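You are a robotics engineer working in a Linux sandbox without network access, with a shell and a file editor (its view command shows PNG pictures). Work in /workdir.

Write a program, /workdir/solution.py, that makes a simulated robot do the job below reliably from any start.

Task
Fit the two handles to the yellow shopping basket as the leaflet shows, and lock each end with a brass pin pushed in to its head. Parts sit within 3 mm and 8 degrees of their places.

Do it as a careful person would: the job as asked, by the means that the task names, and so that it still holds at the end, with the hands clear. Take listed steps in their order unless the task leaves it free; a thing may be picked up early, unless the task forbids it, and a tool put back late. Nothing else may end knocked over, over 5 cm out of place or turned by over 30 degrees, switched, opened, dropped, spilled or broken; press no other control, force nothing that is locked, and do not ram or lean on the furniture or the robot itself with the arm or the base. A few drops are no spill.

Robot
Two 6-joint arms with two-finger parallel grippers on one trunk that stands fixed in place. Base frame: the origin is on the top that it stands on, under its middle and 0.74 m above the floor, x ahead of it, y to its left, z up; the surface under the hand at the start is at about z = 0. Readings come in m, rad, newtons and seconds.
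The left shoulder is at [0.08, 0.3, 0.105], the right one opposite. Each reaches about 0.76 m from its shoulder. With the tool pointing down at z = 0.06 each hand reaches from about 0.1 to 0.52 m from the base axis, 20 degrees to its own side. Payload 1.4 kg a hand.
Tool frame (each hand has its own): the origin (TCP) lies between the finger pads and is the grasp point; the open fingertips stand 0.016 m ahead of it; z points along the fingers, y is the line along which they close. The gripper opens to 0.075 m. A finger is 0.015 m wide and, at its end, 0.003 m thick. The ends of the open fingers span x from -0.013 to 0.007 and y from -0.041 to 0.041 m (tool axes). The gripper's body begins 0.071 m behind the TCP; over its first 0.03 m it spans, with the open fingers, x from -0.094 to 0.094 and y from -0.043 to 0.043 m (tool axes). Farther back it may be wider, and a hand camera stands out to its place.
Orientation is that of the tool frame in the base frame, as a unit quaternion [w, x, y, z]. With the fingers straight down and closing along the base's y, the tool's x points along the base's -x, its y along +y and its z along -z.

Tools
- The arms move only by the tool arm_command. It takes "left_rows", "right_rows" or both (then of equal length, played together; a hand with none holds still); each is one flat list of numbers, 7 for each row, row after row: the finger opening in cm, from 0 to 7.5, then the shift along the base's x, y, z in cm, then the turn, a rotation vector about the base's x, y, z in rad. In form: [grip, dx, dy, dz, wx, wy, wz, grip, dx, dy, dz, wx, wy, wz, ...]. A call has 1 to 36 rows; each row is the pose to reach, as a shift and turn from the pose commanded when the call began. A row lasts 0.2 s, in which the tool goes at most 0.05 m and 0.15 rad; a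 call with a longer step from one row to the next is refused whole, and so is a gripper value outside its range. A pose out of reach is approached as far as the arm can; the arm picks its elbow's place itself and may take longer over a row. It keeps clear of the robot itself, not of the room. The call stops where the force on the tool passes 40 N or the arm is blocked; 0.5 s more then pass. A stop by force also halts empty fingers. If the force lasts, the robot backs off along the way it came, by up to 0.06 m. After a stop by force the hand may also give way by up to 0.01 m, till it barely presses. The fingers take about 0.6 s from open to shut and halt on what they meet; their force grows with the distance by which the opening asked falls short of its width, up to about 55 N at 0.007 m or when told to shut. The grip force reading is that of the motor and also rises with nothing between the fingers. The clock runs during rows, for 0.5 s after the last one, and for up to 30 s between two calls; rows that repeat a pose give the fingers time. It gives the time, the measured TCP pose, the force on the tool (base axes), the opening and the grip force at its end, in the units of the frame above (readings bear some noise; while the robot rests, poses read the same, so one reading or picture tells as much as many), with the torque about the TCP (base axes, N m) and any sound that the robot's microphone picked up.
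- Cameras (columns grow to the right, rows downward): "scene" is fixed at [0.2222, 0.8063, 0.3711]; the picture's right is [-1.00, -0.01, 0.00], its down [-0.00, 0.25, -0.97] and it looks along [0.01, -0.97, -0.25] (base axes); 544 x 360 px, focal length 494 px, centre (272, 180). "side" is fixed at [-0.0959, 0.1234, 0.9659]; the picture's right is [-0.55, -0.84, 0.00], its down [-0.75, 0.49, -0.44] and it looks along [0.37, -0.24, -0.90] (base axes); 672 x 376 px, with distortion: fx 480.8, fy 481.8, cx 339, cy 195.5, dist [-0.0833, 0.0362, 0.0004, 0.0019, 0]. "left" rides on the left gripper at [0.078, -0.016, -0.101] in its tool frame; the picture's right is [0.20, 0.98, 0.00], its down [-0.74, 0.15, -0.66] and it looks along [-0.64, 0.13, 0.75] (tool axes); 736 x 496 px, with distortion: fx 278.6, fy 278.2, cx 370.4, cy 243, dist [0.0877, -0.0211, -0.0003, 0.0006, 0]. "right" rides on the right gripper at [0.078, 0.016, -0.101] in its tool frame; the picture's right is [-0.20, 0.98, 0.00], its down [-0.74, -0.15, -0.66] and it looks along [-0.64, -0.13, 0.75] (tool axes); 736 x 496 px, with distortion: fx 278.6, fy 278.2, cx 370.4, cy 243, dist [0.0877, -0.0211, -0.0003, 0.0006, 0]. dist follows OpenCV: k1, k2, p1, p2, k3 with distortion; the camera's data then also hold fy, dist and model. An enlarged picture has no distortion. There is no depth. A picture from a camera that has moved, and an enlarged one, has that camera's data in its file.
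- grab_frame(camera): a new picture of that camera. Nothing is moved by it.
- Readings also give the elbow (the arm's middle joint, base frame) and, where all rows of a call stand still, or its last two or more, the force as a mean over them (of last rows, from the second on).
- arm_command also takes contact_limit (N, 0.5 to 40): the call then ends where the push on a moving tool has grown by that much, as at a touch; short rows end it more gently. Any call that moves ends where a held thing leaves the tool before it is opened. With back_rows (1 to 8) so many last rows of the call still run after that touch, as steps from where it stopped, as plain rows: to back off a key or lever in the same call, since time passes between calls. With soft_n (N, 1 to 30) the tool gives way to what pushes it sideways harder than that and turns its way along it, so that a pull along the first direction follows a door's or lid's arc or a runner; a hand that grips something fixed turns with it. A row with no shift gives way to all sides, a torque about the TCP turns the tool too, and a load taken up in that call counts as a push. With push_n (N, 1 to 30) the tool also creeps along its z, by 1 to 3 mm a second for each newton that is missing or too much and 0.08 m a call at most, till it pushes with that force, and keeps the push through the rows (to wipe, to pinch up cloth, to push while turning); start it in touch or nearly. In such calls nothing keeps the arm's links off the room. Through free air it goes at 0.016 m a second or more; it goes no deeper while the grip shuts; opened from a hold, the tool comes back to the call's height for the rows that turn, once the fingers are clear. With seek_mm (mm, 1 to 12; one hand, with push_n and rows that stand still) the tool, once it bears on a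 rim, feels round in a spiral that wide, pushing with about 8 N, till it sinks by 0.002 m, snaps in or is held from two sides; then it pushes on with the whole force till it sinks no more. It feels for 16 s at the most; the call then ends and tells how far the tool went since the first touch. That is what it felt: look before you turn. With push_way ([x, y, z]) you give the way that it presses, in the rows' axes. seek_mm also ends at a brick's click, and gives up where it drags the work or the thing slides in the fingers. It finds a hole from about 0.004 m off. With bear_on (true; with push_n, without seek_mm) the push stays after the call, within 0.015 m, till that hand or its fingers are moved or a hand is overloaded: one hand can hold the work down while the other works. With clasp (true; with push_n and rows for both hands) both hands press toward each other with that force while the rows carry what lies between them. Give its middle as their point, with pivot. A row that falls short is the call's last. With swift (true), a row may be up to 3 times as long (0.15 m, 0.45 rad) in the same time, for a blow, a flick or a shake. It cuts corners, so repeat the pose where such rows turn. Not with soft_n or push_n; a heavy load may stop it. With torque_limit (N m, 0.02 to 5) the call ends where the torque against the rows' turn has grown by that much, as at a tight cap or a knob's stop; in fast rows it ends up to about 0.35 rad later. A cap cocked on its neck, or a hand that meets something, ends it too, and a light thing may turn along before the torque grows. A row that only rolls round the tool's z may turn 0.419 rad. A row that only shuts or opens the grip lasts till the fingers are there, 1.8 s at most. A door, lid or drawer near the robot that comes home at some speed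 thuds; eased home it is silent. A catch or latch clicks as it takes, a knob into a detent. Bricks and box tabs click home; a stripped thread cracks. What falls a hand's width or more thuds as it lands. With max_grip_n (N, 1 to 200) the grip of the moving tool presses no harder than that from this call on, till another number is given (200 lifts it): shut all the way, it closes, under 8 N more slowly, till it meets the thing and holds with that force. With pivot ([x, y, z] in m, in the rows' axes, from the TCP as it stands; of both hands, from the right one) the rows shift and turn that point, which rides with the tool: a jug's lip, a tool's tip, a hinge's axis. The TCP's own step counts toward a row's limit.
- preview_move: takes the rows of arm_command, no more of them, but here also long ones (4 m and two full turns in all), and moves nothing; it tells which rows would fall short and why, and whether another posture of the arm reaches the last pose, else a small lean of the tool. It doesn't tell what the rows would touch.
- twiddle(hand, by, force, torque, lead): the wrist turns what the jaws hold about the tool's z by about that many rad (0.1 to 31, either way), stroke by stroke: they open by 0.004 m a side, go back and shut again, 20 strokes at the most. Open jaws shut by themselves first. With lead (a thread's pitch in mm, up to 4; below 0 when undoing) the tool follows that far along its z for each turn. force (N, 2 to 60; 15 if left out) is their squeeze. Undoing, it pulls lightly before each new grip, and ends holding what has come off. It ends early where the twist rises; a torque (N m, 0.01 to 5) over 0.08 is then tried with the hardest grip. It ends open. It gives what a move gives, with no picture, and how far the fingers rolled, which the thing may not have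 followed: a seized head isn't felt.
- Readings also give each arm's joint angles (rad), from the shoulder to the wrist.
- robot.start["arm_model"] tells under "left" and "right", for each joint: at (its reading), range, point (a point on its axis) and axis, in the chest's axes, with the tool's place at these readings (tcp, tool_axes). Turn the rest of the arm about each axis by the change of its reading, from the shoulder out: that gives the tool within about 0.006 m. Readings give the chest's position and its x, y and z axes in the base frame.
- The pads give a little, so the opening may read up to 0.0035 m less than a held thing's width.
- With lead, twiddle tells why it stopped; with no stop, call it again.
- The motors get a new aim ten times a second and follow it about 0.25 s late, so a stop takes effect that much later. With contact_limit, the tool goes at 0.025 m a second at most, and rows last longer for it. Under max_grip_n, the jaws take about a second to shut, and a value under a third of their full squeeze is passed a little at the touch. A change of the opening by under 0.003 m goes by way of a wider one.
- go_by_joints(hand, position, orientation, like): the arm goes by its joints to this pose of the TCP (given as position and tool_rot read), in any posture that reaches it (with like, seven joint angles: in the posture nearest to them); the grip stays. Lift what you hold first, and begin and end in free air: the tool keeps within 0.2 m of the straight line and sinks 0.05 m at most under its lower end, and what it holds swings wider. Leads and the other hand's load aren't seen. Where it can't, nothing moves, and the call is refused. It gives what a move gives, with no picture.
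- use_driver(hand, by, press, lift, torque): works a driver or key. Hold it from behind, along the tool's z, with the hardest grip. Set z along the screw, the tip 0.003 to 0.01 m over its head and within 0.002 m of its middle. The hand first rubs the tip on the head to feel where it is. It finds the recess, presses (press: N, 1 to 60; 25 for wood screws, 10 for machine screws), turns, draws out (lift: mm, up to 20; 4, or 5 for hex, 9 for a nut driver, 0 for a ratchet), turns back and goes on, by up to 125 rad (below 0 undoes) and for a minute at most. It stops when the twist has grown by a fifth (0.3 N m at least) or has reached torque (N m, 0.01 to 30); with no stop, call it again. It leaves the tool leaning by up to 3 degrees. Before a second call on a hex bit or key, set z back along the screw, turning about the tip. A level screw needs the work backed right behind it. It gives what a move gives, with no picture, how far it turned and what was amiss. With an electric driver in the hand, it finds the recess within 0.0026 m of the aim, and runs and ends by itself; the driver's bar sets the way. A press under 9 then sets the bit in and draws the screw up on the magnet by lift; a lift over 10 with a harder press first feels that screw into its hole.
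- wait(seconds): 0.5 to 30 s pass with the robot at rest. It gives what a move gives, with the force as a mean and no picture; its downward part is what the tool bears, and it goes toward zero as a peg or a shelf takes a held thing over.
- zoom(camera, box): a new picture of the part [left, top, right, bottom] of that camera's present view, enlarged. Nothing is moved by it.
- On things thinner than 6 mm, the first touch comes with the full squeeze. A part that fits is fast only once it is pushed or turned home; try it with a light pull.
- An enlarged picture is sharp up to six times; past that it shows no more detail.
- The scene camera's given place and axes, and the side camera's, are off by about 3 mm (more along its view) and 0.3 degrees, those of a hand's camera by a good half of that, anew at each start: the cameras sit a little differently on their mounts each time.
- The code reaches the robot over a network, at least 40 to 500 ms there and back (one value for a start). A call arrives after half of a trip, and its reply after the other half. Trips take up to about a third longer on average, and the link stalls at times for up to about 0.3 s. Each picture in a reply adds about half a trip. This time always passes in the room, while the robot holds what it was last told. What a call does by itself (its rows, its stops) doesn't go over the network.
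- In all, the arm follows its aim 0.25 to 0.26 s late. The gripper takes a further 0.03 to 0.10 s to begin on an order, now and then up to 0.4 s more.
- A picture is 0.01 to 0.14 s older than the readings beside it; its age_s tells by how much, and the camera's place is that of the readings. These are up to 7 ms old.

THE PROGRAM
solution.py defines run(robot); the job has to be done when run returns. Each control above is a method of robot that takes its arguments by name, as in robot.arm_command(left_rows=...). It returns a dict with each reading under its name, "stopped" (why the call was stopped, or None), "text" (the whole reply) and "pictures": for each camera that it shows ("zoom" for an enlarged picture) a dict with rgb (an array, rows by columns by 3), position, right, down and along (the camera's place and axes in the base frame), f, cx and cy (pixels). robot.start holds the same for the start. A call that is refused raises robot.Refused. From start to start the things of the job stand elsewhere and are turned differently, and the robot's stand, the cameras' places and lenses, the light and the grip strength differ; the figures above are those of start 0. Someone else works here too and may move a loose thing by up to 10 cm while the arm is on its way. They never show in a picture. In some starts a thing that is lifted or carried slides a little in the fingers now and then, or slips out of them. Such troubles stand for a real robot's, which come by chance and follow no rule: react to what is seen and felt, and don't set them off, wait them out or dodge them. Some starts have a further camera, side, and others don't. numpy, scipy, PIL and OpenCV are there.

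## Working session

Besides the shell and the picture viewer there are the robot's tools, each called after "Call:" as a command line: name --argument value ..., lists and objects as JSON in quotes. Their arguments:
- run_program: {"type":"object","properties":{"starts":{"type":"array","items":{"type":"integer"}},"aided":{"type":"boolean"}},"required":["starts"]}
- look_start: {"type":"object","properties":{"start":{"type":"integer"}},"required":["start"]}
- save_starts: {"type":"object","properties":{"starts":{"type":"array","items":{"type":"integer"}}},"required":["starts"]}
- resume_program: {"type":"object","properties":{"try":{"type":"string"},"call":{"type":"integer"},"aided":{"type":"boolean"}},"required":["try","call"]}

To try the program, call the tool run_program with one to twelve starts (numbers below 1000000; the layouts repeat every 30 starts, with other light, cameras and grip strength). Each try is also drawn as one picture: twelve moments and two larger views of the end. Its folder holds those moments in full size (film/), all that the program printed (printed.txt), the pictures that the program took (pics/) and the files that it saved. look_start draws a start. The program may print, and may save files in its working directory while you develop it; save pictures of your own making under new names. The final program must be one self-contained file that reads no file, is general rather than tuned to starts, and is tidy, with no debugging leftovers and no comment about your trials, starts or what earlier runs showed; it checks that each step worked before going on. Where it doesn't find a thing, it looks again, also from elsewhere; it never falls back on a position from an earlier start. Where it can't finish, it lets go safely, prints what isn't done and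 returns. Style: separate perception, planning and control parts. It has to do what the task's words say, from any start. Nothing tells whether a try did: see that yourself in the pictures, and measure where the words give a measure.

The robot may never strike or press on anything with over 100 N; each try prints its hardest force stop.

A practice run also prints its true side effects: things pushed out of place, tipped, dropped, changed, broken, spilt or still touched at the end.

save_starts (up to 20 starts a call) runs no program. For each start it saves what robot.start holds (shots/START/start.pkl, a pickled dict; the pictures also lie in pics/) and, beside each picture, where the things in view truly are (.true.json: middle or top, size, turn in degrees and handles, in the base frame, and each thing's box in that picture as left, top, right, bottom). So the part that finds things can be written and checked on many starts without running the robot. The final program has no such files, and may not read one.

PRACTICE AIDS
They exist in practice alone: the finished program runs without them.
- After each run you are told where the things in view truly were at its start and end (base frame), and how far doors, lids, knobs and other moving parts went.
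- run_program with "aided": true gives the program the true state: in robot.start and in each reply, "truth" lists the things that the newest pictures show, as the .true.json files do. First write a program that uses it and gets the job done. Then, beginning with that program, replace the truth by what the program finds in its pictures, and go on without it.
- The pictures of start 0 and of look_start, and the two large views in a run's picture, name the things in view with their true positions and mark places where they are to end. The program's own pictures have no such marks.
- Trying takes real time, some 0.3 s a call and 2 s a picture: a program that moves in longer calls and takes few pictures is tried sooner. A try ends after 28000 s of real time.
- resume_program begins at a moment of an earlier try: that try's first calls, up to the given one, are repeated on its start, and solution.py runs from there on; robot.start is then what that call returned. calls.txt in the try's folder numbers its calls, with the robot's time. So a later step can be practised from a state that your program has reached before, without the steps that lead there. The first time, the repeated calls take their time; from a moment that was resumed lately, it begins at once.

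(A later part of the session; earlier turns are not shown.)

```bash
cd /workdir && cat src/60_grips.py src/62_plans.py
```

```text
# =============================================================================
# Planning: grips
# =============================================================================

def raised(frames, *heights):
    """Each frame at each of the heights above itself: (N, heights, 4, 4)."""
    return np.array([pose(height * EZ) for height in heights]) @ frames[:, None]


def drawn_back(frames, *distances, axis=EZ):
    """Each frame drawn back along its own axis by each of the distances: (N, distances, 4, 4)."""
    return frames[:, None] @ np.array([pose(-distance * axis) for distance in distances])


@dataclass(eq=False)
class Grip:
    """The tool in a thing's frame, with open and with shut fingers.

    A less sure grip has a penalty, counted as lost room. Drawn back by the stroke, the fingers are clear of the thing.
    """
    open: np.ndarray
    shut: np.ndarray
    opening: float
    width: float
    penalty: float = 0.0
    stroke: float = 0.04

    @property
    def clear(self):
        return self.open @ pose(-self.stroke * EZ)


def fingertips_at(point, rotation):
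    """The tool with that turn whose fingertips' lower corner is at the point's height, and their middle over it."""
    corners = FINGER_PIECES[0][:2] @ rotation.T
    return pose(point - np.r_[corners[:, :2].mean(0), corners[:, 2].min()], rotation)


def side_grip(tilt, lean=0, reverse=False, skew=0, shank=False):
    """Across a lying pin's head or shank; angles in degrees. Tilt lowers the camera, which is behind the pin unless reversed.

    A skewed pin turns square to the fingers as they shut.
    """
    tilt, lean, skew = np.radians([tilt, lean, skew])
    ahead = 6 * MM * max(0, np.sin(tilt))
    at = pose((17 * MM - ahead * reverse if shank else -3.5 * MM + ahead * (not reverse)) * EX)
    opening = 0.022 + 0.012 * abs(skew)
    tips = ((opening / 2 + 3 * MM) * abs(np.sin(lean)) - HEAD_RADIUS) * EZ
    tool = pose(rotation=turn(lean * EX)) @ fingertips_at(tips, turn(np.pi * reverse * EZ) @ turn(-tilt * EY) @ FINGERS_DOWN)
    penalty = 0.07 * lean ** 2 + 0.025 * skew ** 2 + 0.003 * abs(tilt) + 5 * MM * shank
    return Grip(at @ upright(0, 0, skew) @ tool, at @ tool, opening, 2 * (SHANK_RADIUS if shank else HEAD_RADIUS), penalty)


def end_grip(tilt, side):
    """From a lying pin's tip to the back of its head."""
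    point = np.array([(PIN_TIP - HEAD_HALF) / 2, 0, -HEAD_RADIUS])
    tool = fingertips_at(point, turn(side * np.pi / 2 * EZ) @ turn(-np.radians(tilt) * EY) @ FINGERS_DOWN)
    return Grip(tool, tool, 0.042, PIN_TIP + HEAD_HALF, 7 * MM)


def pusher(tilt, reverse):
    """Shut fingertips against the back of a pin's head."""
    tool = pose((-HEAD_HALF, 0, -2.5 * MM), turn(np.pi * reverse * EZ) @ turn(-np.radians(tilt) * EY) @ FINGERS_DOWN)
    tool = tool @ pose(-FINGER_PIECES[0][0 if reverse else 1])
    return Grip(tool, tool, 0, 0)


def arch_grip(angle, tilt, reverse):
    """On the faces of a handle's arch at an angle from its top, with the tool tilted in the handle's plane; in degrees."""
    point = ARCH_Z * EZ + turn(np.radians(angle) * EY) @ EZ * (SOCKET_X - MM)
    tool = pose(point, turn(np.radians(tilt) * EY) @ turn(np.pi * reverse * EZ) @ FINGERS_DOWN) @ pose((3 * MM, 0, -4 * MM))
    x, _, z = carry(inverse(tool), HANDLE_BALLS[:, :3]).T
    stroke = 0.038 - z[(x < 0.012) & (x > np.minimum(z - 0.027, -0.012))].min()
    return Grip(tool, tool, 0.032, HANDLE_THICKNESS, (0.04 * abs(angle) + 0.08 * abs(tilt - angle)) * MM, stroke)


def rim_grip(wall, along, tilt, reverse):
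    """On one of the basket's four walls, at a distance from its middle, with the tool tilted along it."""
    frame = upright(0, 0, wall * np.pi / 2) @ pose((along, BASKET_HALF[1 - wall % 2], BASKET_HEIGHT - 0.012), turn(np.radians(tilt) * EY))
    tool = frame @ pose(rotation=turn(np.pi * reverse * EZ) @ FINGERS_DOWN) @ pose(6 * MM * EX)
    return Grip(tool, tool, 0.03, 3.5 * MM, 0.1 * abs(along) + abs(tilt) * 0.04 * MM)


# Balls that fill each thing when it is carried.
PIN_BALLS = np.r_[beads(-3 * MM * EX, 3 * MM * EX, 2, HEAD_RADIUS), beads(0.012 * EX, 0.021 * EX, 2, SHANK_RADIUS)]
HANDLE_BALLS = np.array([(*carry(box.frame, share * box.half[0] * EX), 6 * MM)
                         for box in handle_boxes(np.eye(4)) for share in (-0.8, -0.4, 0, 0.4, 0.8)])

BOTH = (False, True)
# Families of grips from which a pin can go into its hole; the first of each is the plain one.
LOCKING_GRIPS = [[side_grip(tilt, lean, reverse, skew) for lean in (0, -10, 10) for skew in (0, -20, 20)]
                 for tilt, reverse in ((0, True), (-12, True), (13, True), (33, False), (28, False))]
PLAIN_GRIPS = [side_grip(tilt, 0, reverse) for tilt in (0, -20, 20, 40) for reverse in BOTH]
PIN_GRIPS = [side_grip(tilt, lean, reverse, skew, shank) for tilt, lean, reverse, skew, shank
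             in itertools.product(range(-30, 46, 15), range(-20, 21, 10), BOTH, range(-30, 31, 15), BOTH)
             if not shank or (tilt >= 30 if reverse else tilt <= 0)]
PIN_GRIPS += [end_grip(tilt, side) for tilt in range(-30, 46, 15) for side in (-1, 1)]
PUSHERS = [pusher(*choice) for choice in ((-10, True), (-25, True), (0, True), (13, True), (45, False), (38, False), (30, False))]
HANDLE_GRIPS = [arch_grip(*choice) for choice in itertools.product(range(-80, 81, 20), range(-55, 56, 5), BOTH)]
HANDLE_GRIPS = [grip for grip in HANDLE_GRIPS if grip.stroke < 0.06]
BASKET_GRIPS = [rim_grip(*choice) for choice in itertools.product(range(4), (0, -0.02, 0.02), (0, -20, 20), BOTH)]


def basket_balls(scene):
    boxes = basket_boxes(np.eye(4)) + replace(scene, basket=np.eye(4)).on_basket()
    points = hull_points([box.corners() for box in boxes], 0.016)
    return np.c_[points, np.full(len(points), 2 * MM)]


# =============================================================================
# Planning: which hand takes what, how, and where to
# =============================================================================

ABOVE_PIN, LOOK_HEIGHT = 0.06, 0.028
HANDLE_LIFT, HANDLE_HOVER = 0.03, SOCKET_TOP - SEATED_Z + 5 * MM
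# How far a pin is out of its home: well before the hole, and with its tip at the mouth.
PIN_STANDOFF, PIN_HOVER = 0.04, PIN_TIP - HEAD_HALF + 3 * MM
SAFE_IN_HOLE, HOME_WITHIN, SEATED_WITHIN = 10 * MM, 1.5 * MM, 2 * MM
LEANS = np.radians([0, 10, -10, 20, -20, 24, -24, 28, -28, 32, -32, 36, -36])
CAMERA_PLACE = np.array([0.078, 0, -0.101])


@dataclass
class Plan:
    """A hand takes a thing with a grip and brings it to the goal."""
    score: float
    side: float = 0.0
    thing: np.ndarray = None
    grip: Grip = None
    goal: np.ndarray = None
    room: float = -1.0

    def __bool__(self):
        return bool(self.score > 0)


NO_PLAN = Plan(-1.0)


def best_of(plans):
    return max(plans, key=lambda plan: plan.score, default=NO_PLAN)


@dataclass
class Planner:
    """Chooses hands, grips and places for a scene, for arms with these joint offsets. The idle arm rests.

    Daring lets it stray from the best choice by that much room, so that a failed one is not simply repeated.
    """
    scene: Scene
    offsets: dict
    rng: np.random.Generator
    daring: float = 0.0
    enough: float = 7 * MM
    worst_grip: float = 8 * MM

    def given(self, **changes):
        return replace(self, scene=replace(self.scene, **changes))

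    def without(self, thing):
        return replace(self, scene=self.scene.without(thing))

    def lenient(self):
        return replace(self, enough=3 * MM, worst_grip=np.inf)

    def scored(self, room, penalty=0.0):
        """Above zero where the room is enough."""
        return np.where(room >= self.enough, room - penalty + 0.05 + self.daring * self.rng.random(np.shape(room)), -1.0)

    def space(self, side, gap, load=np.zeros((0, 4))):
        return Space(side, self.scene.obstacles(), arm_boxes(-side, rest_joints(-side), OPEN), gap, load, self.offsets[side])

    # ---- pins on the table

    def pick_rooms(self, side, pin, grips):
        """The room for each grip; none where the hand's camera would not see the pin on the way down."""
        ways = raised(pin @ np.array([grip.open for grip in grips]), 0, LOOK_HEIGHT, ABOVE_PIN)
        eyes = ways[:, 1:, :3, :3] @ (CAMERA_PLACE - 0.016 * side * EY) + ways[:, 1:, :3, 3]
        hidden = self.scene.hides(eyes, pin).all(1)
        rooms = np.where(hidden | (np.array([grip.penalty for grip in grips]) > self.worst_grip), -1, PLENTY)
        for opening in {grip.opening for grip in grips}:
            rows = [index for index, grip in enumerate(grips) if grip.opening == opening]
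            rooms[rows] = self.without(pin).space(side, opening).least_room(ways[rows], rooms[rows])
        return rooms

    def can_pick(self, pin):
        return any((self.pick_rooms(side, pin, grips) >= self.enough).any() for grips in (PLAIN_GRIPS, PIN_GRIPS) for side in (1, -1))

    def spots(self, side, grips, count=700):
        """Places where a pin may be laid for that hand to take with one of the grips, and the room there."""
        places = self.rng.uniform((0.06, -0.45, HEAD_RADIUS), (0.46, 0.3, HEAD_RADIUS), (8 * count, 3))
        places = places[(self.scene.distance(places) > 0.04) & in_work_area(places)][:count]
        spots = np.array([upright(x, y, self.rng.uniform(-np.pi, np.pi), z) for x, y, z in places])
        space = self.space(side, 0.034)
        rooms = np.max([space.least_room(raised(spots @ grip.shut, 0, ABOVE_PIN)) for grip in grips], 0)
        roomy = rooms > self.enough + 3 * MM
        return spots[roomy], rooms[roomy] - 3 * MM

    def lay(self, side, pin, grip, spots, rooms):
        """The best of the spots for a pin that is held with that grip."""
        room = self.space(side, grip.opening).least_room(raised(spots @ grip.shut, 0, ABOVE_PIN), rooms)
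        scores = self.scored(room, grip.penalty + 0.01 * length(spots[:, :3, 3] - pin[:3, 3]))
        return Plan(scores.max(), side, pin, grip, spots[scores.argmax()]) if len(spots) else NO_PLAN

    def shift_pin(self, pin, spots, rooms):
        """The best way to bring a pin to one of the spots."""
        plans = []
        for side in SIDES.values():
            picks = self.pick_rooms(side, pin, PIN_GRIPS)
            scores = self.scored(picks, np.array([grip.penalty for grip in PIN_GRIPS]))
            for index in np.argsort(-scores)[:24]:
                if scores[index] > max(0, best_of(plans).score + MM):
                    plans.append(self.without(pin).lay(side, pin, PIN_GRIPS[index], spots, np.minimum(rooms, picks[index])))
        return best_of(plans)

    # ---- pins into their holes

    def insertion(self, side, socket, grip):
        """Brings a pin that is held, or pushed, with that grip into the socket; the goal is leaned about its axis."""
        homes = hole(self.scene.basket, *socket) @ np.array([pose(rotation=turn(lean * EX)) for lean in LEANS])
        ways = drawn_back(homes, 2 * MM, PIN_HOVER, PIN_STANDOFF, axis=EX) @ grip.shut
        space = self.without(self.scene.basket).space(side, grip.width + MM)
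        space.obstacles += [replace(box, slack=6 * MM) for box in self.scene.basket_parts()]
        rooms = space.least_room(ways)
        scores = self.scored(rooms, 6 * MM * np.abs(LEANS))
        return Plan(scores.max(), side, None, grip, homes[scores.argmax()], rooms[scores.argmax()])

    def ways_in(self, socket):
        """Each hand and family of grips that can serve the socket, as (plan, grips), best first."""
        ways = [(self.insertion(side, socket, grips[0]), grips) for side in SIDES.values() for grips in LOCKING_GRIPS]
        return sorted((way for way in ways if way[0]), key=lambda way: -way[0].score)

    def push(self, socket, near=0):
        """Presses a pin home with shut fingers, by choice with the hand on the near side."""
        plans = [self.insertion(side, socket, grip) for side in SIDES.values() for grip in PUSHERS]
        return best_of([replace(plan, score=plan.score + 6 * MM * (plan.side == near)) for plan in plans if plan])

    def lock(self, socket):
        """Takes a pin as it lies and puts it into the socket."""
        plans = []
        for (way, grips), pin in itertools.product(self.ways_in(socket), self.scene.pins):
            picks = self.pick_rooms(way.side, pin, grips)
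            scores = self.scored(np.minimum(picks, way.room), np.array([grip.penalty for grip in grips]) - 0.2 * (picks + way.room))
            plans.append(Plan(scores.max(), way.side, pin, grips[scores.argmax()], way.goal, min(picks[scores.argmax()], way.room)))
        return best_of(plans)

    def stage(self, socket):
        """Lays a pin so that it can be taken to the socket, or else where the socket's hand can take it at all."""
        ways = self.ways_in(socket)[:3]
        choices = [(way.side, grips[:1], count) for count in (700, 2500) for way, grips in ways]
        for side, grips, count in choices + [(way.side, PLAIN_GRIPS[:2], 400) for way, _ in ways[:1]]:
            for pin in sorted(self.scene.pins, key=lambda pin: -side * pin[1, 3]):
                plan = self.shift_pin(pin, *self.without(pin).spots(side, grips, count))
                if plan:
                    return plan
        return NO_PLAN

    # ---- handles

    def seating(self, side, grips, goal, rooms=None):
        """For each grip, the room for bringing a handle to that seat and leaving it there."""
        tools, clear = (goal @ np.array(poses) for poses in zip(*((grip.shut, grip.clear) for grip in grips)))
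        ways = np.concatenate([raised(tools, HANDLE_HOVER + 8 * MM, 0), clear[:, None]], 1)
        return self.space(side, grips[0].opening).least_room(ways, rooms)

    def seats(self, face):
        """A handle fits either way round."""
        return [seat(self.scene.basket, face) @ upright(0, 0, yaw) for yaw in (0, np.pi)]

    def fit_handle(self, handle, face):
        """Takes the handle to that side of the basket."""
        plans, rest = [], self.without(handle)
        tools, clear = (handle @ np.array(poses) for poses in zip(*((grip.shut, grip.clear) for grip in HANDLE_GRIPS)))
        penalties = np.array([grip.penalty for grip in HANDLE_GRIPS])
        for side, goal in itertools.product(SIDES.values(), self.seats(face)):
            ways = np.concatenate([raised(tools, 0, HANDLE_LIFT), clear[:, None]], 1)
            rooms = rest.space(side, HANDLE_GRIPS[0].opening).least_room(ways, rest.seating(side, HANDLE_GRIPS, goal))
            crossing = 0.05 * max(0, side * (self.scene.basket[1, 3] - goal[1, 3])) + 0.02 * length(goal[:3, 3] - handle[:3, 3])
            scores = self.scored(rooms, penalties + crossing)
            plans.append(Plan(scores.max(), side, handle, HANDLE_GRIPS[scores.argmax()], goal, rooms[scores.argmax()]))
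        return best_of(plans)

    def next_handle(self, strict=False):
        """The handle to fit now, with an eye to the one after it. If strict, that one has to be possible too."""
        plans = []
        for handle, face in itertools.product(self.scene.handles, sorted({-1, 1} - set(self.scene.fitted))):
            plan = self.fit_handle(handle, face)
            if plan and len(self.scene.handles) > 1 and not self.scene.fitted:
                after = self.without(handle).given(fitted=[face]).next_handle()
                plan = replace(plan, score=plan.score + after.score if after or strict else 0.1 * plan.score)
            plans.append(plan)
        return best_of(plans)

    # ---- the basket

    def carry_basket(self, goal):
        """Takes the basket by its rim and slides it to the goal."""
        basket, plans = self.scene.basket, []
        tools, way = np.array([grip.shut for grip in BASKET_GRIPS]), between(basket, goal, 8)
        for side in SIDES.values():
            rooms = self.without(basket).space(side, 0.004).least_room(way[None, ::2] @ tools[:, None])
            for place in (basket, goal):
                rooms = self.given(basket=place).space(side, 0.03).least_room(drawn_back(place @ tools, 0, BASKET_GRIPS[0].stroke), rooms)
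            scores = self.scored(rooms, np.array([grip.penalty for grip in BASKET_GRIPS]))
            plans.append(Plan(scores.max(), side, basket, BASKET_GRIPS[scores.argmax()], goal))
        return best_of(plans)

    def basket_places(self):
        """Places to which the basket can slide, nearest first."""
        basket, balls = self.scene.basket, basket_balls(self.scene)
        steps = np.arange(-0.105, 0.11, 0.015)
        moves = np.array(list(itertools.product(steps, steps, np.radians([0, -6, 6, -12, 12, -20, 20, -28, 28, -45, 45, -65, 65]))))
        moves = moves[np.argsort(length(moves * (1, 1, 0.1)))][1:]
        space = self.without(basket).space(1, 0)
        least = min(self.enough, space.load_room(placed(basket[None], balls)) - MM)
        for x, y, yaw in moves:
            goal = shifted(basket @ upright(0, 0, yaw), (x, y, 0))
            if all(space.load_room(placed(way, balls)) > least for way in (goal[None], between(basket, goal, 8))):
                yield goal

    def move_basket(self, needs, limit=150):
        """The least move of the basket after which each need, a test of a planner, is met."""
        needs = list(needs)
        for place in itertools.islice(self.basket_places(), limit):
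            there = self.given(basket=place)
            unmet = next((need for need in needs if not need(there)), None)
            if unmet is not None:
                needs.sort(key=lambda need: need is not unmet)
            elif plan := self.carry_basket(place):
                return plan
        return NO_PLAN

    def with_handles(self):
        return self.given(handles=[], fitted=[-1, 1])

    def serves(self, socket):
        """Whether a pin can be put into the socket and pressed home, with room to spare."""
        fussy = replace(self.with_handles(), enough=self.enough + 3 * MM)
        return fussy.push(socket) and (socket in self.scene.pinned or fussy.ways_in(socket))

    def make_room(self, socket=None):
        """Moves the basket so that all the rest can be done, or at least the socket or else the next handle."""
        def served(socket):
            return lambda planner: planner.serves(socket)

        def free(pin):
            return lambda planner: planner.with_handles().can_pick(pin)

        pins = [free(pin) for pin in self.scene.pins if free(pin)(self.given(basket=pose(EX)))]
        sockets = [served(other) for other in SOCKETS if other == socket or other not in self.scene.pinned]
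        if socket is None:
            choices = [[lambda planner: planner.next_handle(True), *sockets, *pins], [lambda planner: planner.next_handle()]]
        elif socket in self.scene.pinned:
            choices = [sockets + pins, [served(socket)]]
        else:
            choices = [sockets + pins, [served(socket), lambda planner: any(need(planner) for need in pins)], pins]
        return next(filter(None, (self.move_basket(needs) for needs in choices if not all(need(self) for need in needs))), NO_PLAN)


def face_of(basket, frame):
    return int(np.sign(carry(inverse(basket), frame[:3, 3])[1]))


def socket_of(basket, frame):
    return face_of(basket, frame), int(np.sign(carry(inverse(basket), frame[:3, 3])[0]))
```

```bash
cd /workdir && cat src/70_arm.py src/75_lookout.py
```

```text
# =============================================================================
# Control: one arm
# =============================================================================

FIRM, SOFT = 200, 1.5


class Stuck(Exception):
    """A step did not work."""


class Replan(Exception):
    """A thing was seen at another place than planned; the scene has been put right."""


@dataclass
class Held:
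    """What a hand holds: its pose in the tool's axes and the balls that fill it.

    Origin is the tool's pose when it was taken, and retreat the shift that frees the hand from it when it is put down.
    """
    frame: np.ndarray
    balls: np.ndarray
    origin: np.ndarray
    retreat: np.ndarray


def in_short_steps(origin, poses):
    """The poses, with more of them wherever a step is too long for one row."""
    parts = []
    for start, end in zip([origin, *poses], poses):
        rows = max(length(end[:3, 3] - start[:3, 3]) / 0.047, length(rotvec(end @ inverse(start))) / 0.143)
        parts.append(between(start, end, int(rows) + 1)[1:])
    return np.concatenate(parts)


class Arm:
    """Moves one arm and takes its camera's pictures. It is given true poses and corrects for the readings' errors."""

    def __init__(self, robot, name, calibration):
        self.robot, self.name, self.side, self.calibration = robot, name, SIDES[name], calibration
        self.angles = None
        self.read(robot.start)
        self.opening = min(OPEN, self.gap)
        self.given_mount = inverse(self.reading) @ Picture(robot.start["pictures"][name]).camera
        self.balance = white_balance(robot.start["pictures"][name]["rgb"])
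        self.lens = self._picture(robot.start["pictures"][name], self.camera, 0.06)
        self.lens.cover([carry(self.tool, piece) for gap in (0, 0.02) for piece in gripper_pieces(gap)], 0.06)
        self.lens.free = np.pad(self.lens.free[15:-15, 15:-15], 15)
        self.held = None
        # The shift that frees the hand while it is close to something.
        self.way_out = None

    def read(self, reply):
        w, *xyz = reply[f"{self.name}_tool_rot"]
        self.reading = pose(reply[f"{self.name}_position"], Rotation.from_quat([*xyz, w]).as_matrix())
        before, self.angles = self.angles, joints_for(self.side, self.reading)
        if before is not None:
            self.calibration.moved(self.side, self.angles - before)
        self.gap = reply[f"{self.name}_finger_gap"]
        self.force = np.array(reply[f"{self.name}_contact_force"])
        self.reply = reply

    @property
    def tool(self):
        return self.calibration.true_tool(self.side, self.angles)

    @property
    def joints(self):
        return joints_for(self.side, self.tool)

    @property
    def mount(self):
        return self.given_mount @ self.calibration.seat(self.side)

    @property
    def camera(self):
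        return self.tool @ self.mount

    @property
    def load(self):
        return np.zeros((0, 4)) if self.held is None else np.c_[carry(self.held.frame, self.held.balls[:, :3]), self.held.balls[:, 3]]

    def is_empty(self):
        return self.gap < 1.2 * MM

    def body(self):
        return arm_boxes(self.side, self.joints, self.gap)

    def boxes(self):
        """The arm and its load as obstacles."""
        return arm_boxes(self.side, self.joints, OPEN) + [Box(self.tool @ pose(ball[:3]), np.full(3, ball[3])) for ball in self.load[::2]]

    def space(self, obstacles, other_arm):
        return Space(self.side, obstacles, other_arm, max(self.gap, self.opening), self.load, self.calibration.offsets(self.side))

    def rows(self, origin, poses):
        steps = [(self.opening * 100, *(100 * (p[:3, 3] - origin[:3, 3])), *rotvec(p @ inverse(origin))) for p in poses]
        return {f"{self.name}_rows": [round(float(value), 5) for step in steps for value in step]}

    def follow(self, tools, strict=True, **options):
        """Plays the poses as rows. Unless strict, the arm may fall short of them."""
        origin, poses = self.reading, self.calibration.read_tools(self.side, np.array(tools))
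        if np.isnan(poses).any():
            raise Stuck(f"a pose is beyond the {self.name} arm's reach")
        poses = in_short_steps(origin, poses)
        for _ in range(len(poses)):
            turns = length(rotvec(poses[:36] @ inverse(origin)))
            count = int(np.argmax(np.r_[turns > 2.4, True]))
            self.read(self.robot.arm_command(**self.rows(origin, poses[:count]), **options))
            origin, poses = poses[count - 1], poses[count:]
            short = any("out of reach" in key for key in self.reply) and length(origin[:3, 3] - self.reading[:3, 3]) > 6 * MM
            if (self.reply["stopped"] and not options) or (short and strict):
                raise Stuck(f"the {self.name} arm was stopped: {self.reply['stopped'] or 'out of reach'}")
            if short or self.reply["stopped"] or not len(poses):
                break

    def travel(self, corners, strict=True):
        """Goes along a way through joint space, slower at both of its ends and with a load."""
        fine = np.concatenate([np.linspace(a, b, 200) for a, b in zip(corners, corners[1:])])
        tools = tool_frame(self.side, fine)
        effort = np.maximum.reduce([length(np.diff(tools[:, :3, 3], axis=0)) / 0.04,
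                                    length(rotvec(tools[1:] @ inverse(tools[:-1]))) / 0.13,
                                    np.abs(np.diff(fine, axis=0)).max(1) / 0.16]) * (1.5 if len(self.load) else 1)
        done = np.r_[0, np.cumsum(effort)]
        marks = np.linspace(0, done[-1], int(done[-1]) + 2)
        marks = np.sort(np.r_[marks[1:], marks[1] / 3, marks[-1] - marks[1] / 3])
        self.follow(tools[np.minimum(np.searchsorted(done, marks), len(tools) - 1)], strict)

    def line(self, goal, step=0.015, **options):
        start = self.tool
        count = max(length(goal[:3, 3] - start[:3, 3]) / step, length(rotvec(goal @ inverse(start))) / 0.08)
        self.follow(between(start, goal, int(count) + 1)[1:], **options)

    def twisted(self, goal):
        return length(rotvec(goal @ inverse(self.tool))) > 0.015

    def correct(self, goal, point):
        """One step that brings the tool's point to that of the goal; a slight twist is left as it is."""
        self.line(goal if self.twisted(goal) else shifted(self.tool, carry(goal, point) - carry(self.tool, point)))

    def settle(self, goal, within=0.6 * MM, tries=4, point=(0, 0, 0)):
        """Corrects what friction leaves between the tool's point and that of the goal."""
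        for _ in range(tries):
            if length(carry(goal, point) - carry(self.tool, point)) < within and not self.twisted(goal):
                break
            self.correct(goal, point)

    def creep(self, goal, direction, point, step=3 * MM):
        """Advances along the goal's line in short calls that correct each other, unless something blocks it."""
        distance = (carry(goal, point) - carry(self.tool, point)) @ direction
        for left in np.linspace(distance, 0, int(abs(distance) / step) + 2)[1:]:
            if (carry(goal, point) - carry(self.tool, point)) @ direction - left > step + 3 * MM:
                break
            self.correct(shifted(goal, -left * direction), point)

    def touch_down(self, goal, step=2.5 * MM):
        """Sinks along the goal's upright line until the tool lags behind its orders and bears on something. Gives that lag."""
        lag = 0.0
        for _ in range(12):
            height = self.tool[2, 3]
            self.line(shifted(self.tool, (*(goal - self.tool)[:2, 3], -step)))
            lag += step - (height - self.tool[2, 3])
            if lag > (3 * MM if self.force[2] > 2.5 else 11 * MM):
                break
        return lag

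    def lowest(self):
        """The height of the fingertips' lowest corner."""
        return carry(self.tool, np.concatenate(gripper_pieces(self.gap)[:2]))[:, 2].min()

    def pause(self):
        self.read(self.robot.wait(seconds=0.5))

    def withdraw(self):
        way_out, self.way_out = self.way_out, None
        if way_out is not None:
            self.line(shifted(self.tool, way_out), step=0.008, strict=False)

    def grip(self, opening, force=FIRM):
        self.opening = float(np.clip(opening, 0, OPEN))
        self.read(self.robot.arm_command(**self.rows(np.eye(4), [np.eye(4)]), max_grip_n=force))

    def picture(self):
        return self._picture(self.robot.grab_frame(camera=self.name)["pictures"][self.name], self.camera)

    def zoom(self, whole, points, margin=8):
        """An enlarged picture of the points; whole is a plain picture taken from here."""
        pixels = whole.pixels(points)
        size = np.array([whole.width, whole.height], float)
        low, high = np.clip(pixels.min(0) - margin, 0, size), np.clip(pixels.max(0) + margin, 0, size)
        half = size / 2 * np.clip(((high - low) / size).max(), 1 / 6, 0.9)
        middle = np.clip((low + high) / 2, half, size - half)
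        box = [int(round(value)) for value in (*(middle - half), *(middle + half))]
        return self._picture(self.robot.zoom(camera=self.name, box=box)["pictures"]["zoom"], whole.camera).among(whole.hiding)

    def _picture(self, data, camera, margin=0.02):
        picture = Picture(data, self.balance)
        picture.camera = camera
        picture.cover([carry(camera @ inverse(self.mount), piece) for piece in gripper_pieces(self.gap)], margin)
        return picture


# =============================================================================
# Control: both arms, and looking about
# =============================================================================

class Station:
    """Both arms and what is known of the table."""

    def __init__(self, robot):
        self.rng = np.random.default_rng(0)
        self.calibration = Calibration()
        self.arms = {side: Arm(robot, name, self.calibration) for name, side in SIDES.items()}
        self.scene = Scene()
        self.daring = 0.0

    def planner(self):
        return Planner(self.scene, {side: self.calibration.offsets(side) for side in self.arms}, self.rng, self.daring)

    def other(self, arm):
        return self.arms[-arm.side]

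    def space(self, arm):
        return arm.space(self.scene.obstacles(), self.other(arm).boxes())

    # ---- free moves

    def path(self, arm, joints):
        """A free way to the posture, or None. What the hand carries passes over the basket only if it has to."""
        space = self.space(arm)
        choices = [(space, 0.018), (space, 0.009)]
        if len(arm.load) and self.scene.basket is not None:
            choices.insert(0, (replace(space, barred=[basket_mouth(self.scene.basket)]), 0.018))
        paths = (space.path(arm.joints, joints, margin, self.rng) for space, margin in choices)
        return next(filter(None, paths), None)

    def move(self, arm, joints):
        path = self.path(arm, joints) if joint_room(joints) > -0.1 else None
        if path is None:
            raise Stuck(f"no free way for the {arm.name} arm")
        arm.travel(path)

    def move_to(self, arm, tool):
        self.move(arm, joints_for(arm.side, tool))

    def rest(self, arm):
        if np.abs(arm.joints - rest_joints(arm.side)).max() > 0.1:
            self.move(arm, rest_joints(arm.side))

    def bring_out(self, side):
        """The arm on that side, with the other one out of its way."""
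        self.rest(self.arms[-side])
        return self.arms[side]

    def go_to_view(self, arm, views, scores):
        """Brings the camera to the best place that it can get to, and gives that place's index or None."""
        for index in views.ranked(scores, self.space(arm), arm.joints)[:4]:
            path = self.path(arm, views.joints[index])
            if path is not None:
                arm.travel(path, strict=False)
                return index
        return None

    # ---- looking

    def picture(self, arm):
        picture = arm.picture()
        picture.cover([box.corners() for box in self.other(arm).body() + arm.body()[:2]], 0.02)
        return picture

    def look(self, arm, touched=False):
        """A picture, and the basket as seen in it or None. It learns from the basket, which may have been touched.

        A sight that is at odds with what is known is repeated before it is believed.
        """
        for repeated in (False, True):
            picture, before = self.picture(arm), self.scene.basket
            fit = locate_basket(picture.without(self.scene.on_basket()), before)
            if not is_basket(fit):
                trace('no basket', '%.2f' % fit.likeness, fit.edges)
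                return picture, None
            seen = inverse(picture.camera) @ fit.frame
            for moved in (True,) if touched or before is None else (False, True) if repeated else (False,):
                if self.calibration.sight(arm.side, arm.angles, arm.given_mount, seen, fit.information, moved):
                    if not moved:
                        self.scene.drift(self.calibration.basket @ inverse(before))
                    self.scene.basket, picture.camera = self.calibration.basket, arm.camera
                    trace('look', arm.name, '%.2f' % fit.likeness, fit.edges, 'chi %.1f' % self.calibration.surprise, self.scene.basket)
                    return picture, picture.camera @ seen
                trace('ODD', arm.name, '%.2f' % fit.likeness, fit.edges, 'chi %.1f' % self.calibration.surprise, fit.frame)
            arm.pause()
        return picture, None if before is None else fit.frame

    def look_at_basket(self, arm, touched=False):
        for _ in range(2):
            picture, basket = self.look(arm, touched)
            if basket is not None:
                return picture, basket
        raise Stuck("the basket is not in sight")

    def sight_pin(self, arm, picture, place):
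        """The pin that lies at about that place, or None."""
        zoom = arm.zoom(picture, place + 0.028 * CUBE).among(self.scene.basket_parts())
        fit = fit_pin(zoom, place)
        trace('pin', '%.2f' % fit.likeness, fit.edges, fit.frame)
        return fit.frame if is_pin(fit) else None

    def watch(self, arms, eyes, points, worth):
        """Brings a hand's camera to one of the eyes, with the points and the basket in sight. Gives that arm.

        Worth rates viewpoints apart from that.
        """
        for arm in arms:
            views = Viewpoints(arm.side, arm.mount, arm.lens, aimed_postures(arm.side, arm.mount, eyes, points.mean(0), self.rng))
            if len(views.joints):
                idle = self.other(arm).body()
                shown = views.sees(points, [basket_hull(self.scene.basket), *self.scene.on_basket_except(points), *idle]).mean(1)
                scores = ramp(shown, 0.5, 1) * ramp(views.sees_basket(self.scene.basket, idle), 0.3, 0.9) * worth(views)
                if self.go_to_view(arm, views, scores) is not None:
                    return arm
        raise Stuck("no place to look from")

    def watch_handle(self, arms, handle):
        angles = np.linspace(0, np.pi, 7)
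        points = carry(handle, np.r_[np.c_[np.cos(angles), 0 * angles, np.sin(angles)] * SOCKET_X + ARCH_Z * EZ,
                                     [(SOCKET_X, 0, 0.045), (-SOCKET_X, 0, 0.045)]])
        alike = self.scene.on_basket_except(points) + [box for other in self.scene.handles for box in handle_boxes(other)]

        def worth(views):
            sight = views.eyes - points.mean(0)
            facing = np.abs(unit(sight) @ handle[:3, 1]) / length(sight)
            return facing * views.apart_from(alike, points) ** 3 * (0.5 + views.apart_from(list(map(holder_box, self.scene.holders)), points))

        return self.watch(arms, handle_eyes(handle, self.rng), points, worth)

    def sight_handle(self, arm, picture, guess, spread=UPRIGHT):
        """The handle that is at about that pose, or None."""
        picture = picture.among(basket_boxes(self.scene.basket) + list(map(holder_box, self.scene.holders)))
        zoom = arm.zoom(picture, carry(guess, CUBE * (0.065, 0.005, 0.065) + 0.06 * EZ))
        fit = fit_handle([zoom.without([box_between(self.scene.basket, *ends) for ends in socket_boxes()], 0.005)], guess, spread)
        trace('handle', '%.2f' % fit.likeness, fit.edges, inverse(guess) @ fit.frame)
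        return fit.frame if fit.likeness > 0.45 and fit.edges >= 25 else None

    def height_of_handle(self, arm, face):
        """How far the handle on that side is above its seat, at its higher end; None if there is none."""
        picture, basket = self.look_at_basket(arm)
        for height in (0, HANDLE_HOVER / 2):
            handle = self.sight_handle(arm, picture, shifted(seat(basket, face), height * EZ))
            if handle is not None:
                return carry(inverse(seat(basket, face)) @ handle, LEG_ENDS)[:, 2].max()
        return None

    def sight_seat(self, arms, face):
        return self.height_of_handle(self.watch_handle(arms, seat(self.scene.basket, face)), face)

    def sight_head(self, arms, socket):
        """How far the pin in that socket stands out of its home; None if none shows."""
        home = hole(self.scene.basket, *socket)
        points = carry(home, CUBE * (10 * MM, 5 * MM, 0) + (-4 * MM, 0, HEAD_RADIUS))
        below = replace(self.scene, fitted=[], pinned=[])

        def worth(views):
            clear = views.sees(points, [box for face in self.scene.fitted for box in handle_boxes(seat(self.scene.basket, face))]).all(1)
            return clear * (0.3 + bare_behind(views.eyes[:, None], points, below, [])) / length(views.eyes - home[:3, 3])

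        arm = self.watch(arms, around(self.rng, home, (-0.045, -0.09, 0.1), (0.03, 0.09, 0.2)), points, worth)
        picture, basket = self.look_at_basket(arm)
        home = hole(basket, *socket)
        zoom = arm.zoom(picture, carry(home, 0.022 * CUBE - 4 * MM * EX))
        fit = fit_head(zoom.among([box for face in self.scene.fitted for box in handle_boxes(seat(basket, face))]), home)
        trace('head', '%.2f' % fit.likeness, fit.edges, inverse(home) @ fit.frame, 'eye', carry(inverse(home), picture.eye), truths('brass pin'))
        return -(inverse(home) @ fit.frame)[0, 3] if fit.likeness > 0.55 and fit.edges >= 16 else None

    def sight_held_pin(self, arm, near):
        """Looks at the pin in the fingers against the bare table, near that posture. Gives its pose in the camera's axes."""
        blend = self.rng.choice([0, 0, 0.5, 1], (1500, 1))
        joints = near + blend * (arm.joints - near) + self.rng.random((1500, 1)) * self.rng.normal(size=(1500, 6)) * (0.3, 0.3, 0.3, 0.4, 0.4, 0.8)
        views = Viewpoints(arm.side, arm.mount, arm.lens, joints[joint_room(joints) > 0.12])
        around_pin = carry(arm.held.frame, CUBE * (0.022, 0.012, 0.006) + 8 * MM * EX)
        points = placed(tool_frame(arm.side, views.joints), np.c_[around_pin, np.zeros(8)])[..., :3]
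        bare = bare_behind(views.eyes[:, None], points, self.scene, self.other(arm).body())
        beside = basket_mouth(self.scene.basket).distance(points.mean(1)) > 0.025
        if self.go_to_view(arm, views, bare ** 8 * beside / (0.03 + views.travel(near))) is None:
            raise Stuck("no place to look at the pin")
        picture = arm.picture()
        zoom = arm.zoom(picture, carry(arm.tool, around_pin))
        fit = fit_held_pin(zoom, arm.tool @ arm.held.frame, arm.tool)
        trace('held', '%.2f' % fit.likeness, fit.edges, inverse(arm.tool @ arm.held.frame) @ fit.frame)
        if fit.likeness < 0.7:
            raise Stuck("the pin does not show between the fingers")
        arm.held.frame = inverse(arm.tool) @ fit.frame
        return inverse(zoom.camera) @ fit.frame

    # ---- the survey

    def survey_views(self, arm):
        return Viewpoints(arm.side, arm.mount, arm.lens, survey_postures(arm.side, arm.mount, self.rng))

    def get_bearings(self):
        """Finds the basket and looks at it with each hand at several rolls, which tells the arms' errors."""
        for arm in self.arms.values():
            arm.travel([arm.joints, arm.joints - (0, 0.25, 0, 0, 0, 0), rest_joints(arm.side)], strict=False)
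        middle = np.array(list(itertools.product(np.linspace(0.1, 0.45, 6), np.linspace(-0.22, 0.22, 7), (0.05,))))
        for arm in self.arms.values():
            views, sights = self.survey_views(arm), 0
            untried = np.ones(len(views.joints))
            for roll in (-1.5, 0, 1.5, -0.8, 0.8, -1.5, 0):
                points = middle if self.scene.basket is None else basket_hull(self.scene.basket).corners()
                share = views.sees(points, self.other(arm).boxes()).mean(1)
                near = np.minimum(1, 0.36 / length(views.eyes - points.mean(0)))
                rolled = np.exp(-(views.joints[:, 5] - roll * arm.side) ** 2)
                index = self.go_to_view(arm, views, untried * share ** 3 * near * rolled)
                if index is not None:
                    untried[views.travel(views.joints[index]) < 0.08] = 0
                    sights += self.look(arm)[1] is not None
                if sights == 3:
                    break
            self.rest(arm)
        if self.scene.basket is None:
            raise Stuck("the basket was not found")

    def survey(self):
        """Looks over the whole table and finds all that stands or lies on it."""
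        self.scene = Scene(self.scene.basket, fitted=self.scene.fitted, pinned=self.scene.pinned)
        cells = table_grid(0.025).reshape(-1, 3)
        cells = cells[in_work_area(cells) & np.all([box.distance(cells) > 0.005 for box in ROBOT_BOXES], 0)]
        wanted, tried = np.ones(len(cells)), []
        for arm in self.arms.values():
            views = self.survey_views(arm)
            sight = views.eyes[:, None] - cells
            worth = views.sees(cells, [basket_hull(self.scene.basket), *self.other(arm).body()[2:5]])
            worth = worth * ramp(sight[..., 2] / length(sight), 0.45, 0.8) * ramp(cells[:, 1] * arm.side, -0.15, 0)
            for _ in range(7):
                scores = worth @ wanted
                enough = scores.max() < (14 if len(self.scene.pins) + len(self.scene.pinned) >= 4 else 3)
                index = None if enough else self.go_to_view(arm, views, scores)
                if index is None:
                    break
                picture = self.look(arm)[0].without([basket_hull(self.scene.basket), *self.scene.basket_parts()])
                wanted *= 1 - 0.75 * worth[index] * picture.sees(cells)
                worth[views.travel(views.joints[index]) < 0.05] = 0
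                self.scene.pictures.append(picture)
                self.add_pins(arm, picture, tried)
            self.rest(arm)
        take_stock(self.scene)

    def add_pins(self, arm, picture, tried):
        """Looks closer at each new brass spot, but twice at most at one that is no pin."""
        for place in brass_spots(picture):
            known = any(length(place - pin[:3, 3]) < 0.02 for pin in self.scene.pins)
            if not known and sum(length(place - other) < 0.02 for other in tried) < 2:
                tried.append(place)
                pin = self.sight_pin(arm, picture, place)
                if pin is not None and all(length(pin[:3, 3] - other[:3, 3]) > 0.012 for other in self.scene.pins):
                    self.scene.pins.append(lying(pin))
```

```bash
cd /workdir && cat pt.sh dev.py v.py scenes.py simplan.py; W=170 ./pt.sh 026_start20 280 400
```

```text
#!/bin/bash
# compact trace of a run: pt.sh RUN [from] [to]
awk -v a=${2:-0} -v b=${3:-99999} '$1>=a && $1<=b' runs/$1/trace.txt | grep -v " look " | sed 's/  */ /g; s/\[ /[/g; s/ \]/]/g' | awk '/ track /{t=$4" "$5; next} {print $0, (t?"T "t:""); t=""}' | cut -d' ' -f1,3- | sed -E 's/(line up \[[^]]*\]) \[[^]]*\]/\1/' | cut -c1-${W:-140}
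import glob,json,pickle,os,sys
for f in sorted(glob.glob('/workdir/src/*.py')): exec(compile(open(f).read(),f,'exec'))
np.set_printoptions(precision=4,suppress=True,linewidth=160)
def loadpic(run,n):
    f=glob.glob(f'{run}/pics/{n:03d}_*.json')[0]; P=json.load(open(f))
    P['rgb']=cv2.imread(f[:-5]+'.png')[:,:,::-1].copy(); return Picture(P)
def bgr(p): return np.clip(p.rgb[:,:,::-1],0,255).astype(np.uint8).copy()
def tile(ims,n,out='/workdir/tmp/a.png',k=1):
    H=max(i.shape[0] for i in ims);W=max(i.shape[1] for i in ims)
    cs=[np.pad(i,((0,H-i.shape[0]),(0,W-i.shape[1]),(0,0))) for i in ims]
    while len(cs)%n: cs.append(np.zeros_like(cs[0]))
    im=np.vstack([np.hstack(cs[i:i+n]) for i in range(0,len(cs),n)])
    if k!=1: im=cv2.resize(im,None,fx=k,fy=k,interpolation=cv2.INTER_AREA)
    cv2.imwrite(out,im)
def dots(im,uv,col,k=1,r=1):
    for u,v in np.reshape(uv,(-1,2)):
        if abs(u)<5000 and abs(v)<5000: cv2.circle(im,(int(((u+.5)*k-.5)*16),int(((v+.5)*k-.5)*16)),int(r*16),col,-1,cv2.LINE_AA,4)
def toolpose(d,h):
    q=d[h+'_tool_rot']; return pose(d[h+'_position'],Rotation.from_quat([*q[1:],q[0]]).as_matrix())
def draw(P,k=1):
    im=bgr(P); im[P.free==0]=im[P.free==0]//2+np.array([60,0,0],np.uint8)
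    return cv2.resize(im,None,fx=k,fy=k,interpolation=cv2.INTER_CUBIC) if k!=1 else im
def draw_basket(P,T,k=1,im=None):
    im=draw(P,k) if im is None else im
    m=WEAVE_MODEL.match(P,T,1.5*MM); dots(im,P.pixels(carry(T,m.points)),(0,0,255),k,1)
    for lo,hi in socket_boxes(): dots(im,P.pixels(carry(T,np.array(list(itertools.product(*zip(lo,hi)))))),(255,0,255),k,1.2)
    return im
def draw_outline(model,P,T,k=1,im=None,reach=MM):
    im=draw(P,k) if im is None else im
    pts,_,_=model.outline(carry(inverse(T),P.eye)); dots(im,P.pixels(carry(T,pts)),(255,0,0),k,1.3)
    m=match_outline(model,P,T,reach); dots(im,m.pixels,(0,0,255),k,1.1)
    return im
def mmdeg(T): return (six(T)*[1e3,1e3,1e3,57.3,57.3,57.3]).round(2)
def loadrun(run):
    """log entries of a run, with 'file' set on those that took a picture"""
    run=glob.glob(f'/workdir/runs/{run:03d}_*')[0] if isinstance(run,int) else run
    L=pickle.load(open(run+'/dump.pkl','rb'))
    F=[f for f in sorted(glob.glob(run+'/pics/*.json'),key=lambda f:int(os.path.basename(f).split('_')[0])) if not os.path.basename(f).startswith('000') and 'true' not in f]
    E=[e for e in L if e['name'] in('grab_frame','zoom')]
    F=F[len(F)-len(E):]
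    for e,f in zip(E,F): e['file']=f
    return L
def entrypic(e):
    f=e['file']; P=json.load(open(f)); P['rgb']=cv2.imread(f[:-5]+'.png')[:,:,::-1].copy(); h=e['kw']['camera']
    first=sorted(glob.glob(os.path.dirname(f)+f'/*_{h}.png'))[0]
    P=Picture(P,white_balance(cv2.imread(first)[:,:,::-1])); P.h=h
    if h in SIDES:
        P.tool=toolpose(e['read'],h); P.mount=inverse(P.tool)@P.camera; P.gap=e['read'][h+'_finger_gap']
        if e.get('extra'): P.tool,P.mount=e['extra'][h]; P.camera=P.tool@P.mount
        P.cover([carry(P.tool,p) for p in gripper_pieces(P.gap)],0.02)
    return P
def survey(run):
    """plain pictures of a survey run, with the cameras of the final calibration"""
    L=loadrun(run); D=pickle.load(open(run+'/sweep.pkl','rb')); cal=Calibration(); cal.state=D['cal'].copy()
    for side in(1,-1): cal.state[cal._of(side)][cal.PASSING]=0
    out=[];zooms=[]
    for e in L:
        if e['name'] not in('grab_frame','zoom'): continue
        P=entrypic(e); h=e['kw']['camera']; side=SIDES[h]; raw=Picture(dict(json.load(open(e['file'])),rgb=P.rgb))
        rd=toolpose(e['read'],h); ang=joints_for(side,rd); P.camera=cal.true_tool(side,ang)@inverse(rd)@raw.camera@cal.seat(side)
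        o=[k for k in SIDES if k!=h][0]; oj=joints_for(-side,cal.true_tool(-side,joints_for(-side,toolpose(e['read'],o))))
        P.cover([b.corners() for b in arm_boxes(-side,oj,OPEN)+arm_boxes(side,joints_for(side,cal.true_tool(side,ang)),OPEN)[:2]],.02)
        P.note=e['note']; (out if e['name']=='grab_frame' else zooms).append(P)
    truth=[]
    for e in L:
        for x in e['truth'] or []:
            if not any(y['name']==x['name'] and length(np.array(y['centre'])-x['centre'])<.004 for y in truth): truth.append(x)
    return out,zooms,D['basket'],truth

def trace(*a): pass
def truths(*a): pass
class Halt(Exception): pass
def station_at(run,n):
    """a Station as it was just after call n; its robot raises Halt"""
    L=loadrun(run); e=L[n-1]; x=(L[n] if n<len(L) else e)['extra']
    class R:
        Refused=ValueError
        def __getattr__(s,name):
            def call(**kw): raise Halt(name)
            return call
    r=R(); pics={}
    for h in SIDES:
        f=sorted(glob.glob(f'{run}/pics/*_{h}.png'))[0]; pics[h]=dict(json.load(open(f[:-4]+'.json')),rgb=cv2.imread(f)[:,:,::-1].copy())
    first={}
    for h in SIDES:
        g=next(a for a in L if a['name']=='grab_frame' and a['kw']['camera']==h); first.update({k:v for k,v in g['read'].items() if k.startswith(h)})
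        pics[h]=dict(json.load(open(g['file'])),rgb=pics[h]['rgb'])
    r.__dict__['start']=dict(first,pictures=pics); S=Station(r)
    k=x if 'scene' in x else dict(pickle.load(open(run+'/scenes.pkl','rb'))[-1]); d=dict(k['scene']); d['others']=[Box(*b) for b in d['others']]
    S.scene=Scene(**d); S.scene.basket=x['basket']
    for a in S.arms.values():
        a.read(e['read']); a.opening=a.gap
        if a.name in x['held']: a.held=Held(x['held'][a.name],x.get('balls',{}).get(a.name,PIN_BALLS),None)
    S.calibration.state=k['cal'] if 'cal' in k else k['state']
    return S
"""v.py RUN:N ... shows the pictures taken at those calls"""
from dev import *
ims=[]; C={}
for a in sys.argv[1:]:
    if ':' not in a: continue
    r,ns=a.split(':'); L=C.setdefault(r,loadrun('runs/'+r))
    for n in ns.split(','):
        e=[e for e in L if e['n']<=int(n) and e.get('file')][-1]; im=bgr(entrypic(e)); cv2.putText(im,f"{r} {e['n']}",(5,20),0,.7,(0,0,255),2); ims.append(im)
k=[a for a in sys.argv[1:] if ':' not in a]
tile(ims,int(k[0]) if k else 3,k=float(k[1]) if len(k)>1 else .66)
from layouts import *
import time
def truthscene(s):
    t=alltruth(s); g=lambda n:[x for x in t if x['name']==n]
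    F=lambda x,z=0:upright(*x['centre'][:2],wrap(np.radians(x['yaw']+90),np.pi),z)
    sc=Scene(F(g('shopping basket')[0])); sc.handles=[F(x,STORED_Z) for x in g('basket handle')]
    sc.holders=[F(x) for x in g('handle holder')]
    for h in sc.handles:
        if not any(length(h[:2,3]-o[:2,3])<.04 for o in sc.holders): sc.holders.append(h@pose((0,HOLDER_OFFSET*np.sign(h[1,3]-sc.basket[1,3]),-STORED_Z)))
    sc.pins=[upright(*x['centre'][:2],np.radians(x['yaw']+90),.0055)@pose((-.008,0,0)) for x in g('brass pin') if x['tilt']>45]
    l=g('leaflet'); lf=F(l[0])@pose((-.0965,0,0)) if l else pose((.5,0,0))
    sc.others=[wall_box(-.56),*leaflet_boxes(lf)]+[Box(upright(*x['centre'][:2],np.radians(x['yaw']),x['centre'][2]),np.array(x['size'])/2+.004) for x in t if x['name'] not in('shopping basket','basket handle','handle holder','brass pin','leaflet')]
    return sc
def planner(sc,seed=0): return Planner(sc,{1:np.zeros(6),-1:np.zeros(6)},np.random.default_rng(seed))
def loadscene(run,i=0):
    k=pickle.load(open(run+'/scenes.pkl','rb'))[i]; d=dict(k['scene']); d['others']=[Box(*b) for b in d['others']]
    c=Calibration(); c.state=k['state']; c.covariance=k['cov']
    return Planner(Scene(**d),{s:c.offsets(s) for s in(1,-1)},np.random.default_rng(0))
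from scenes import *
def gname(g):
    for i,F in enumerate(LOCKING_GRIPS):
        if g in F: return 'f%d.%d'%(i,F.index(g))
    return 'p%.0f'%(g.penalty*1e3)
def options(P):
    sc=P.scene
    if len(sc.fitted)<2:
        yield 'H',P.next_handle(); yield 'B',P.make_room(); return
    todo=[(f,e) for f in sc.fitted for e in(-1,1) if (f,e) not in sc.pinned]
    todo=[t for t in todo if t[0]==todo[0][0]]
    yield 'P',best_of([P.lock(t) for t in todo])
    for t in todo: yield 's',P.stage(t)
    yield 'B',P.make_room(todo[0])
def simulate(P):
    o=[]
    for _ in range(20):
        sc=P.scene
        if len(sc.fitted)==2 and (len(sc.pinned)==4 or not sc.pins): break
        c=next(((k,p,l) for l,Q in(('',P),('!',P.lenient())) for k,p in options(Q) if p),None)
        if c is None: o.append('FAIL'); break
        k,p,l=c; t=l+k+'LR'[p.side<0]
        if k=='H': o.append(t+'(%s,%.0f)'%(gname(p.grip),p.room*1e3)); P=P.without(p.thing).given(fitted=sc.fitted+[face_of(sc.basket,p.goal)])
        if k=='P':
            so=socket_of(sc.basket,p.goal); o.append(t+'(%s,%.0f)'%(gname(p.grip),p.room*1e3)); P=P.without(p.thing).given(pinned=sc.pinned+[so])
            if not P.push(so): o[-1]+='nopush'
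        if k=='s': o.append(t+'(%s)'%gname(p.grip)); P=P.given(pins=besides(sc.pins,p.thing)+[p.goal])
        if k=='B': o.append(t+str((mmdeg(p.goal)-mmdeg(sc.basket))[[0,1,5]].round().astype(int).tolist())); P=P.given(basket=p.goal)
    return o
if __name__=='__main__':
    for s in eval(sys.argv[1]):
        t0=time.time(); print(s,*simulate(planner(truthscene(s))),'%.0fs'%(time.time()-t0),flush=True)
280 line up [-0.2 -0.2 -0.7] [((48, 90, 89), 93), ((-51, 90, 89), 95)] 
285 advance 0.2 [-3.8 0.9 -0.4 0.1 -0.3 -0.7] gave 2.2 [-0.9 -2.6 -1.6] [((50, 89, 89), 93), ((-50, 89, 89), 93)] 
287 advance 1.3 [-3.4 1. -0.3 0.1 -0.5 -1.2] gave 2.8 [1.6 4. 1.5] [((50, 89, 89), 93), ((-50, 89, 89), 93)] 
289 advance 0.9 [-3.3 0.8 -0.6 0.5 -0.7 -0.8] gave 3.1 [-0.1 2.3 0.9] [((49, 89, 89), 93), ((-51, 88, 89), 93)] 
293 head 0.98 52 [-0.5 0.1 -0.7 -0. -4.3 0.9] eye [0.0083 -0.0601 0.1921] [((48, 89, 89), 93), ((-51, 88, 89), 93)] 
293 STEP insert_pin 1.0 room 0.011 [-3.8 -2.3 12.8 -170. 0. 0.] penalty 0.0021 0.007 
298 pin 1.00 104 [102.3 -162.5 9.2 -0.1 0. 162.] 
301 pin 1.00 102 [102.8 -162.4 9. -0.2 0. 161.9] 
308 down rise 0.1 lag 5.8 [-0.3 0.3 0.] [0.5 -1.6 3.2] 
309 gap 0.0094 of 0.0108 
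310 TROUBLE the pin cannot reach its hole as it is held 
328 pin 1.00 102 [373.3 324.9 5.9 0. 0.1 -28.3] 
330 no basket 0.00 0 
331 pin 0.42 41 [271. 427.4 5.5 -0. 0. 67.5] 
332 pin 0.34 34 [268.5 476.5 6.3 0. -0. 96.9] 
337 pin 0.93 95 [100.9 -167.5 3.4 0.1 -0. 162.3] 
341 pin 0.21 25 [266.7 496.2 5.6 0.1 0. -168.8] 
342 pin 0.21 21 [267.5 440.5 5.3 -0.1 -0. -138.6] 
350 no basket 0.00 0 
354 no basket 0.00 0 
358 no basket 0.00 0 
362 no basket 0.00 0 
363 STEP insert_pin 1.0 room 0.0091 [-3.8 -2.3 12.8 -170. 0. 0.] penalty 0.0021 0.007 
366 pin 1.00 104 [100.5 -168.5 7.9 -0.2 0. 161.9] 
370 pin 1.00 102 [101.4 -168.4 8.7 -0.3 0. 162.] 
377 down rise 0.2 lag 3.4 [-0.6 -0.4 -0.1] [0.1 -3.2 2.8] 
378 gap 0.0093 of 0.0108 
379 TROUBLE the pin cannot reach its hole as it is held 
395 no basket 0.00 0 
396 pin 0.96 106 [374. 325.8 5.4 0. 0.2 -27.7] 
397 pin 0.33 32 [270.5 427.9 5. -0. 0. 121.] 
398 pin 0.32 32 [270.1 477.9 5.5 -0. 0. 116.5] 
```

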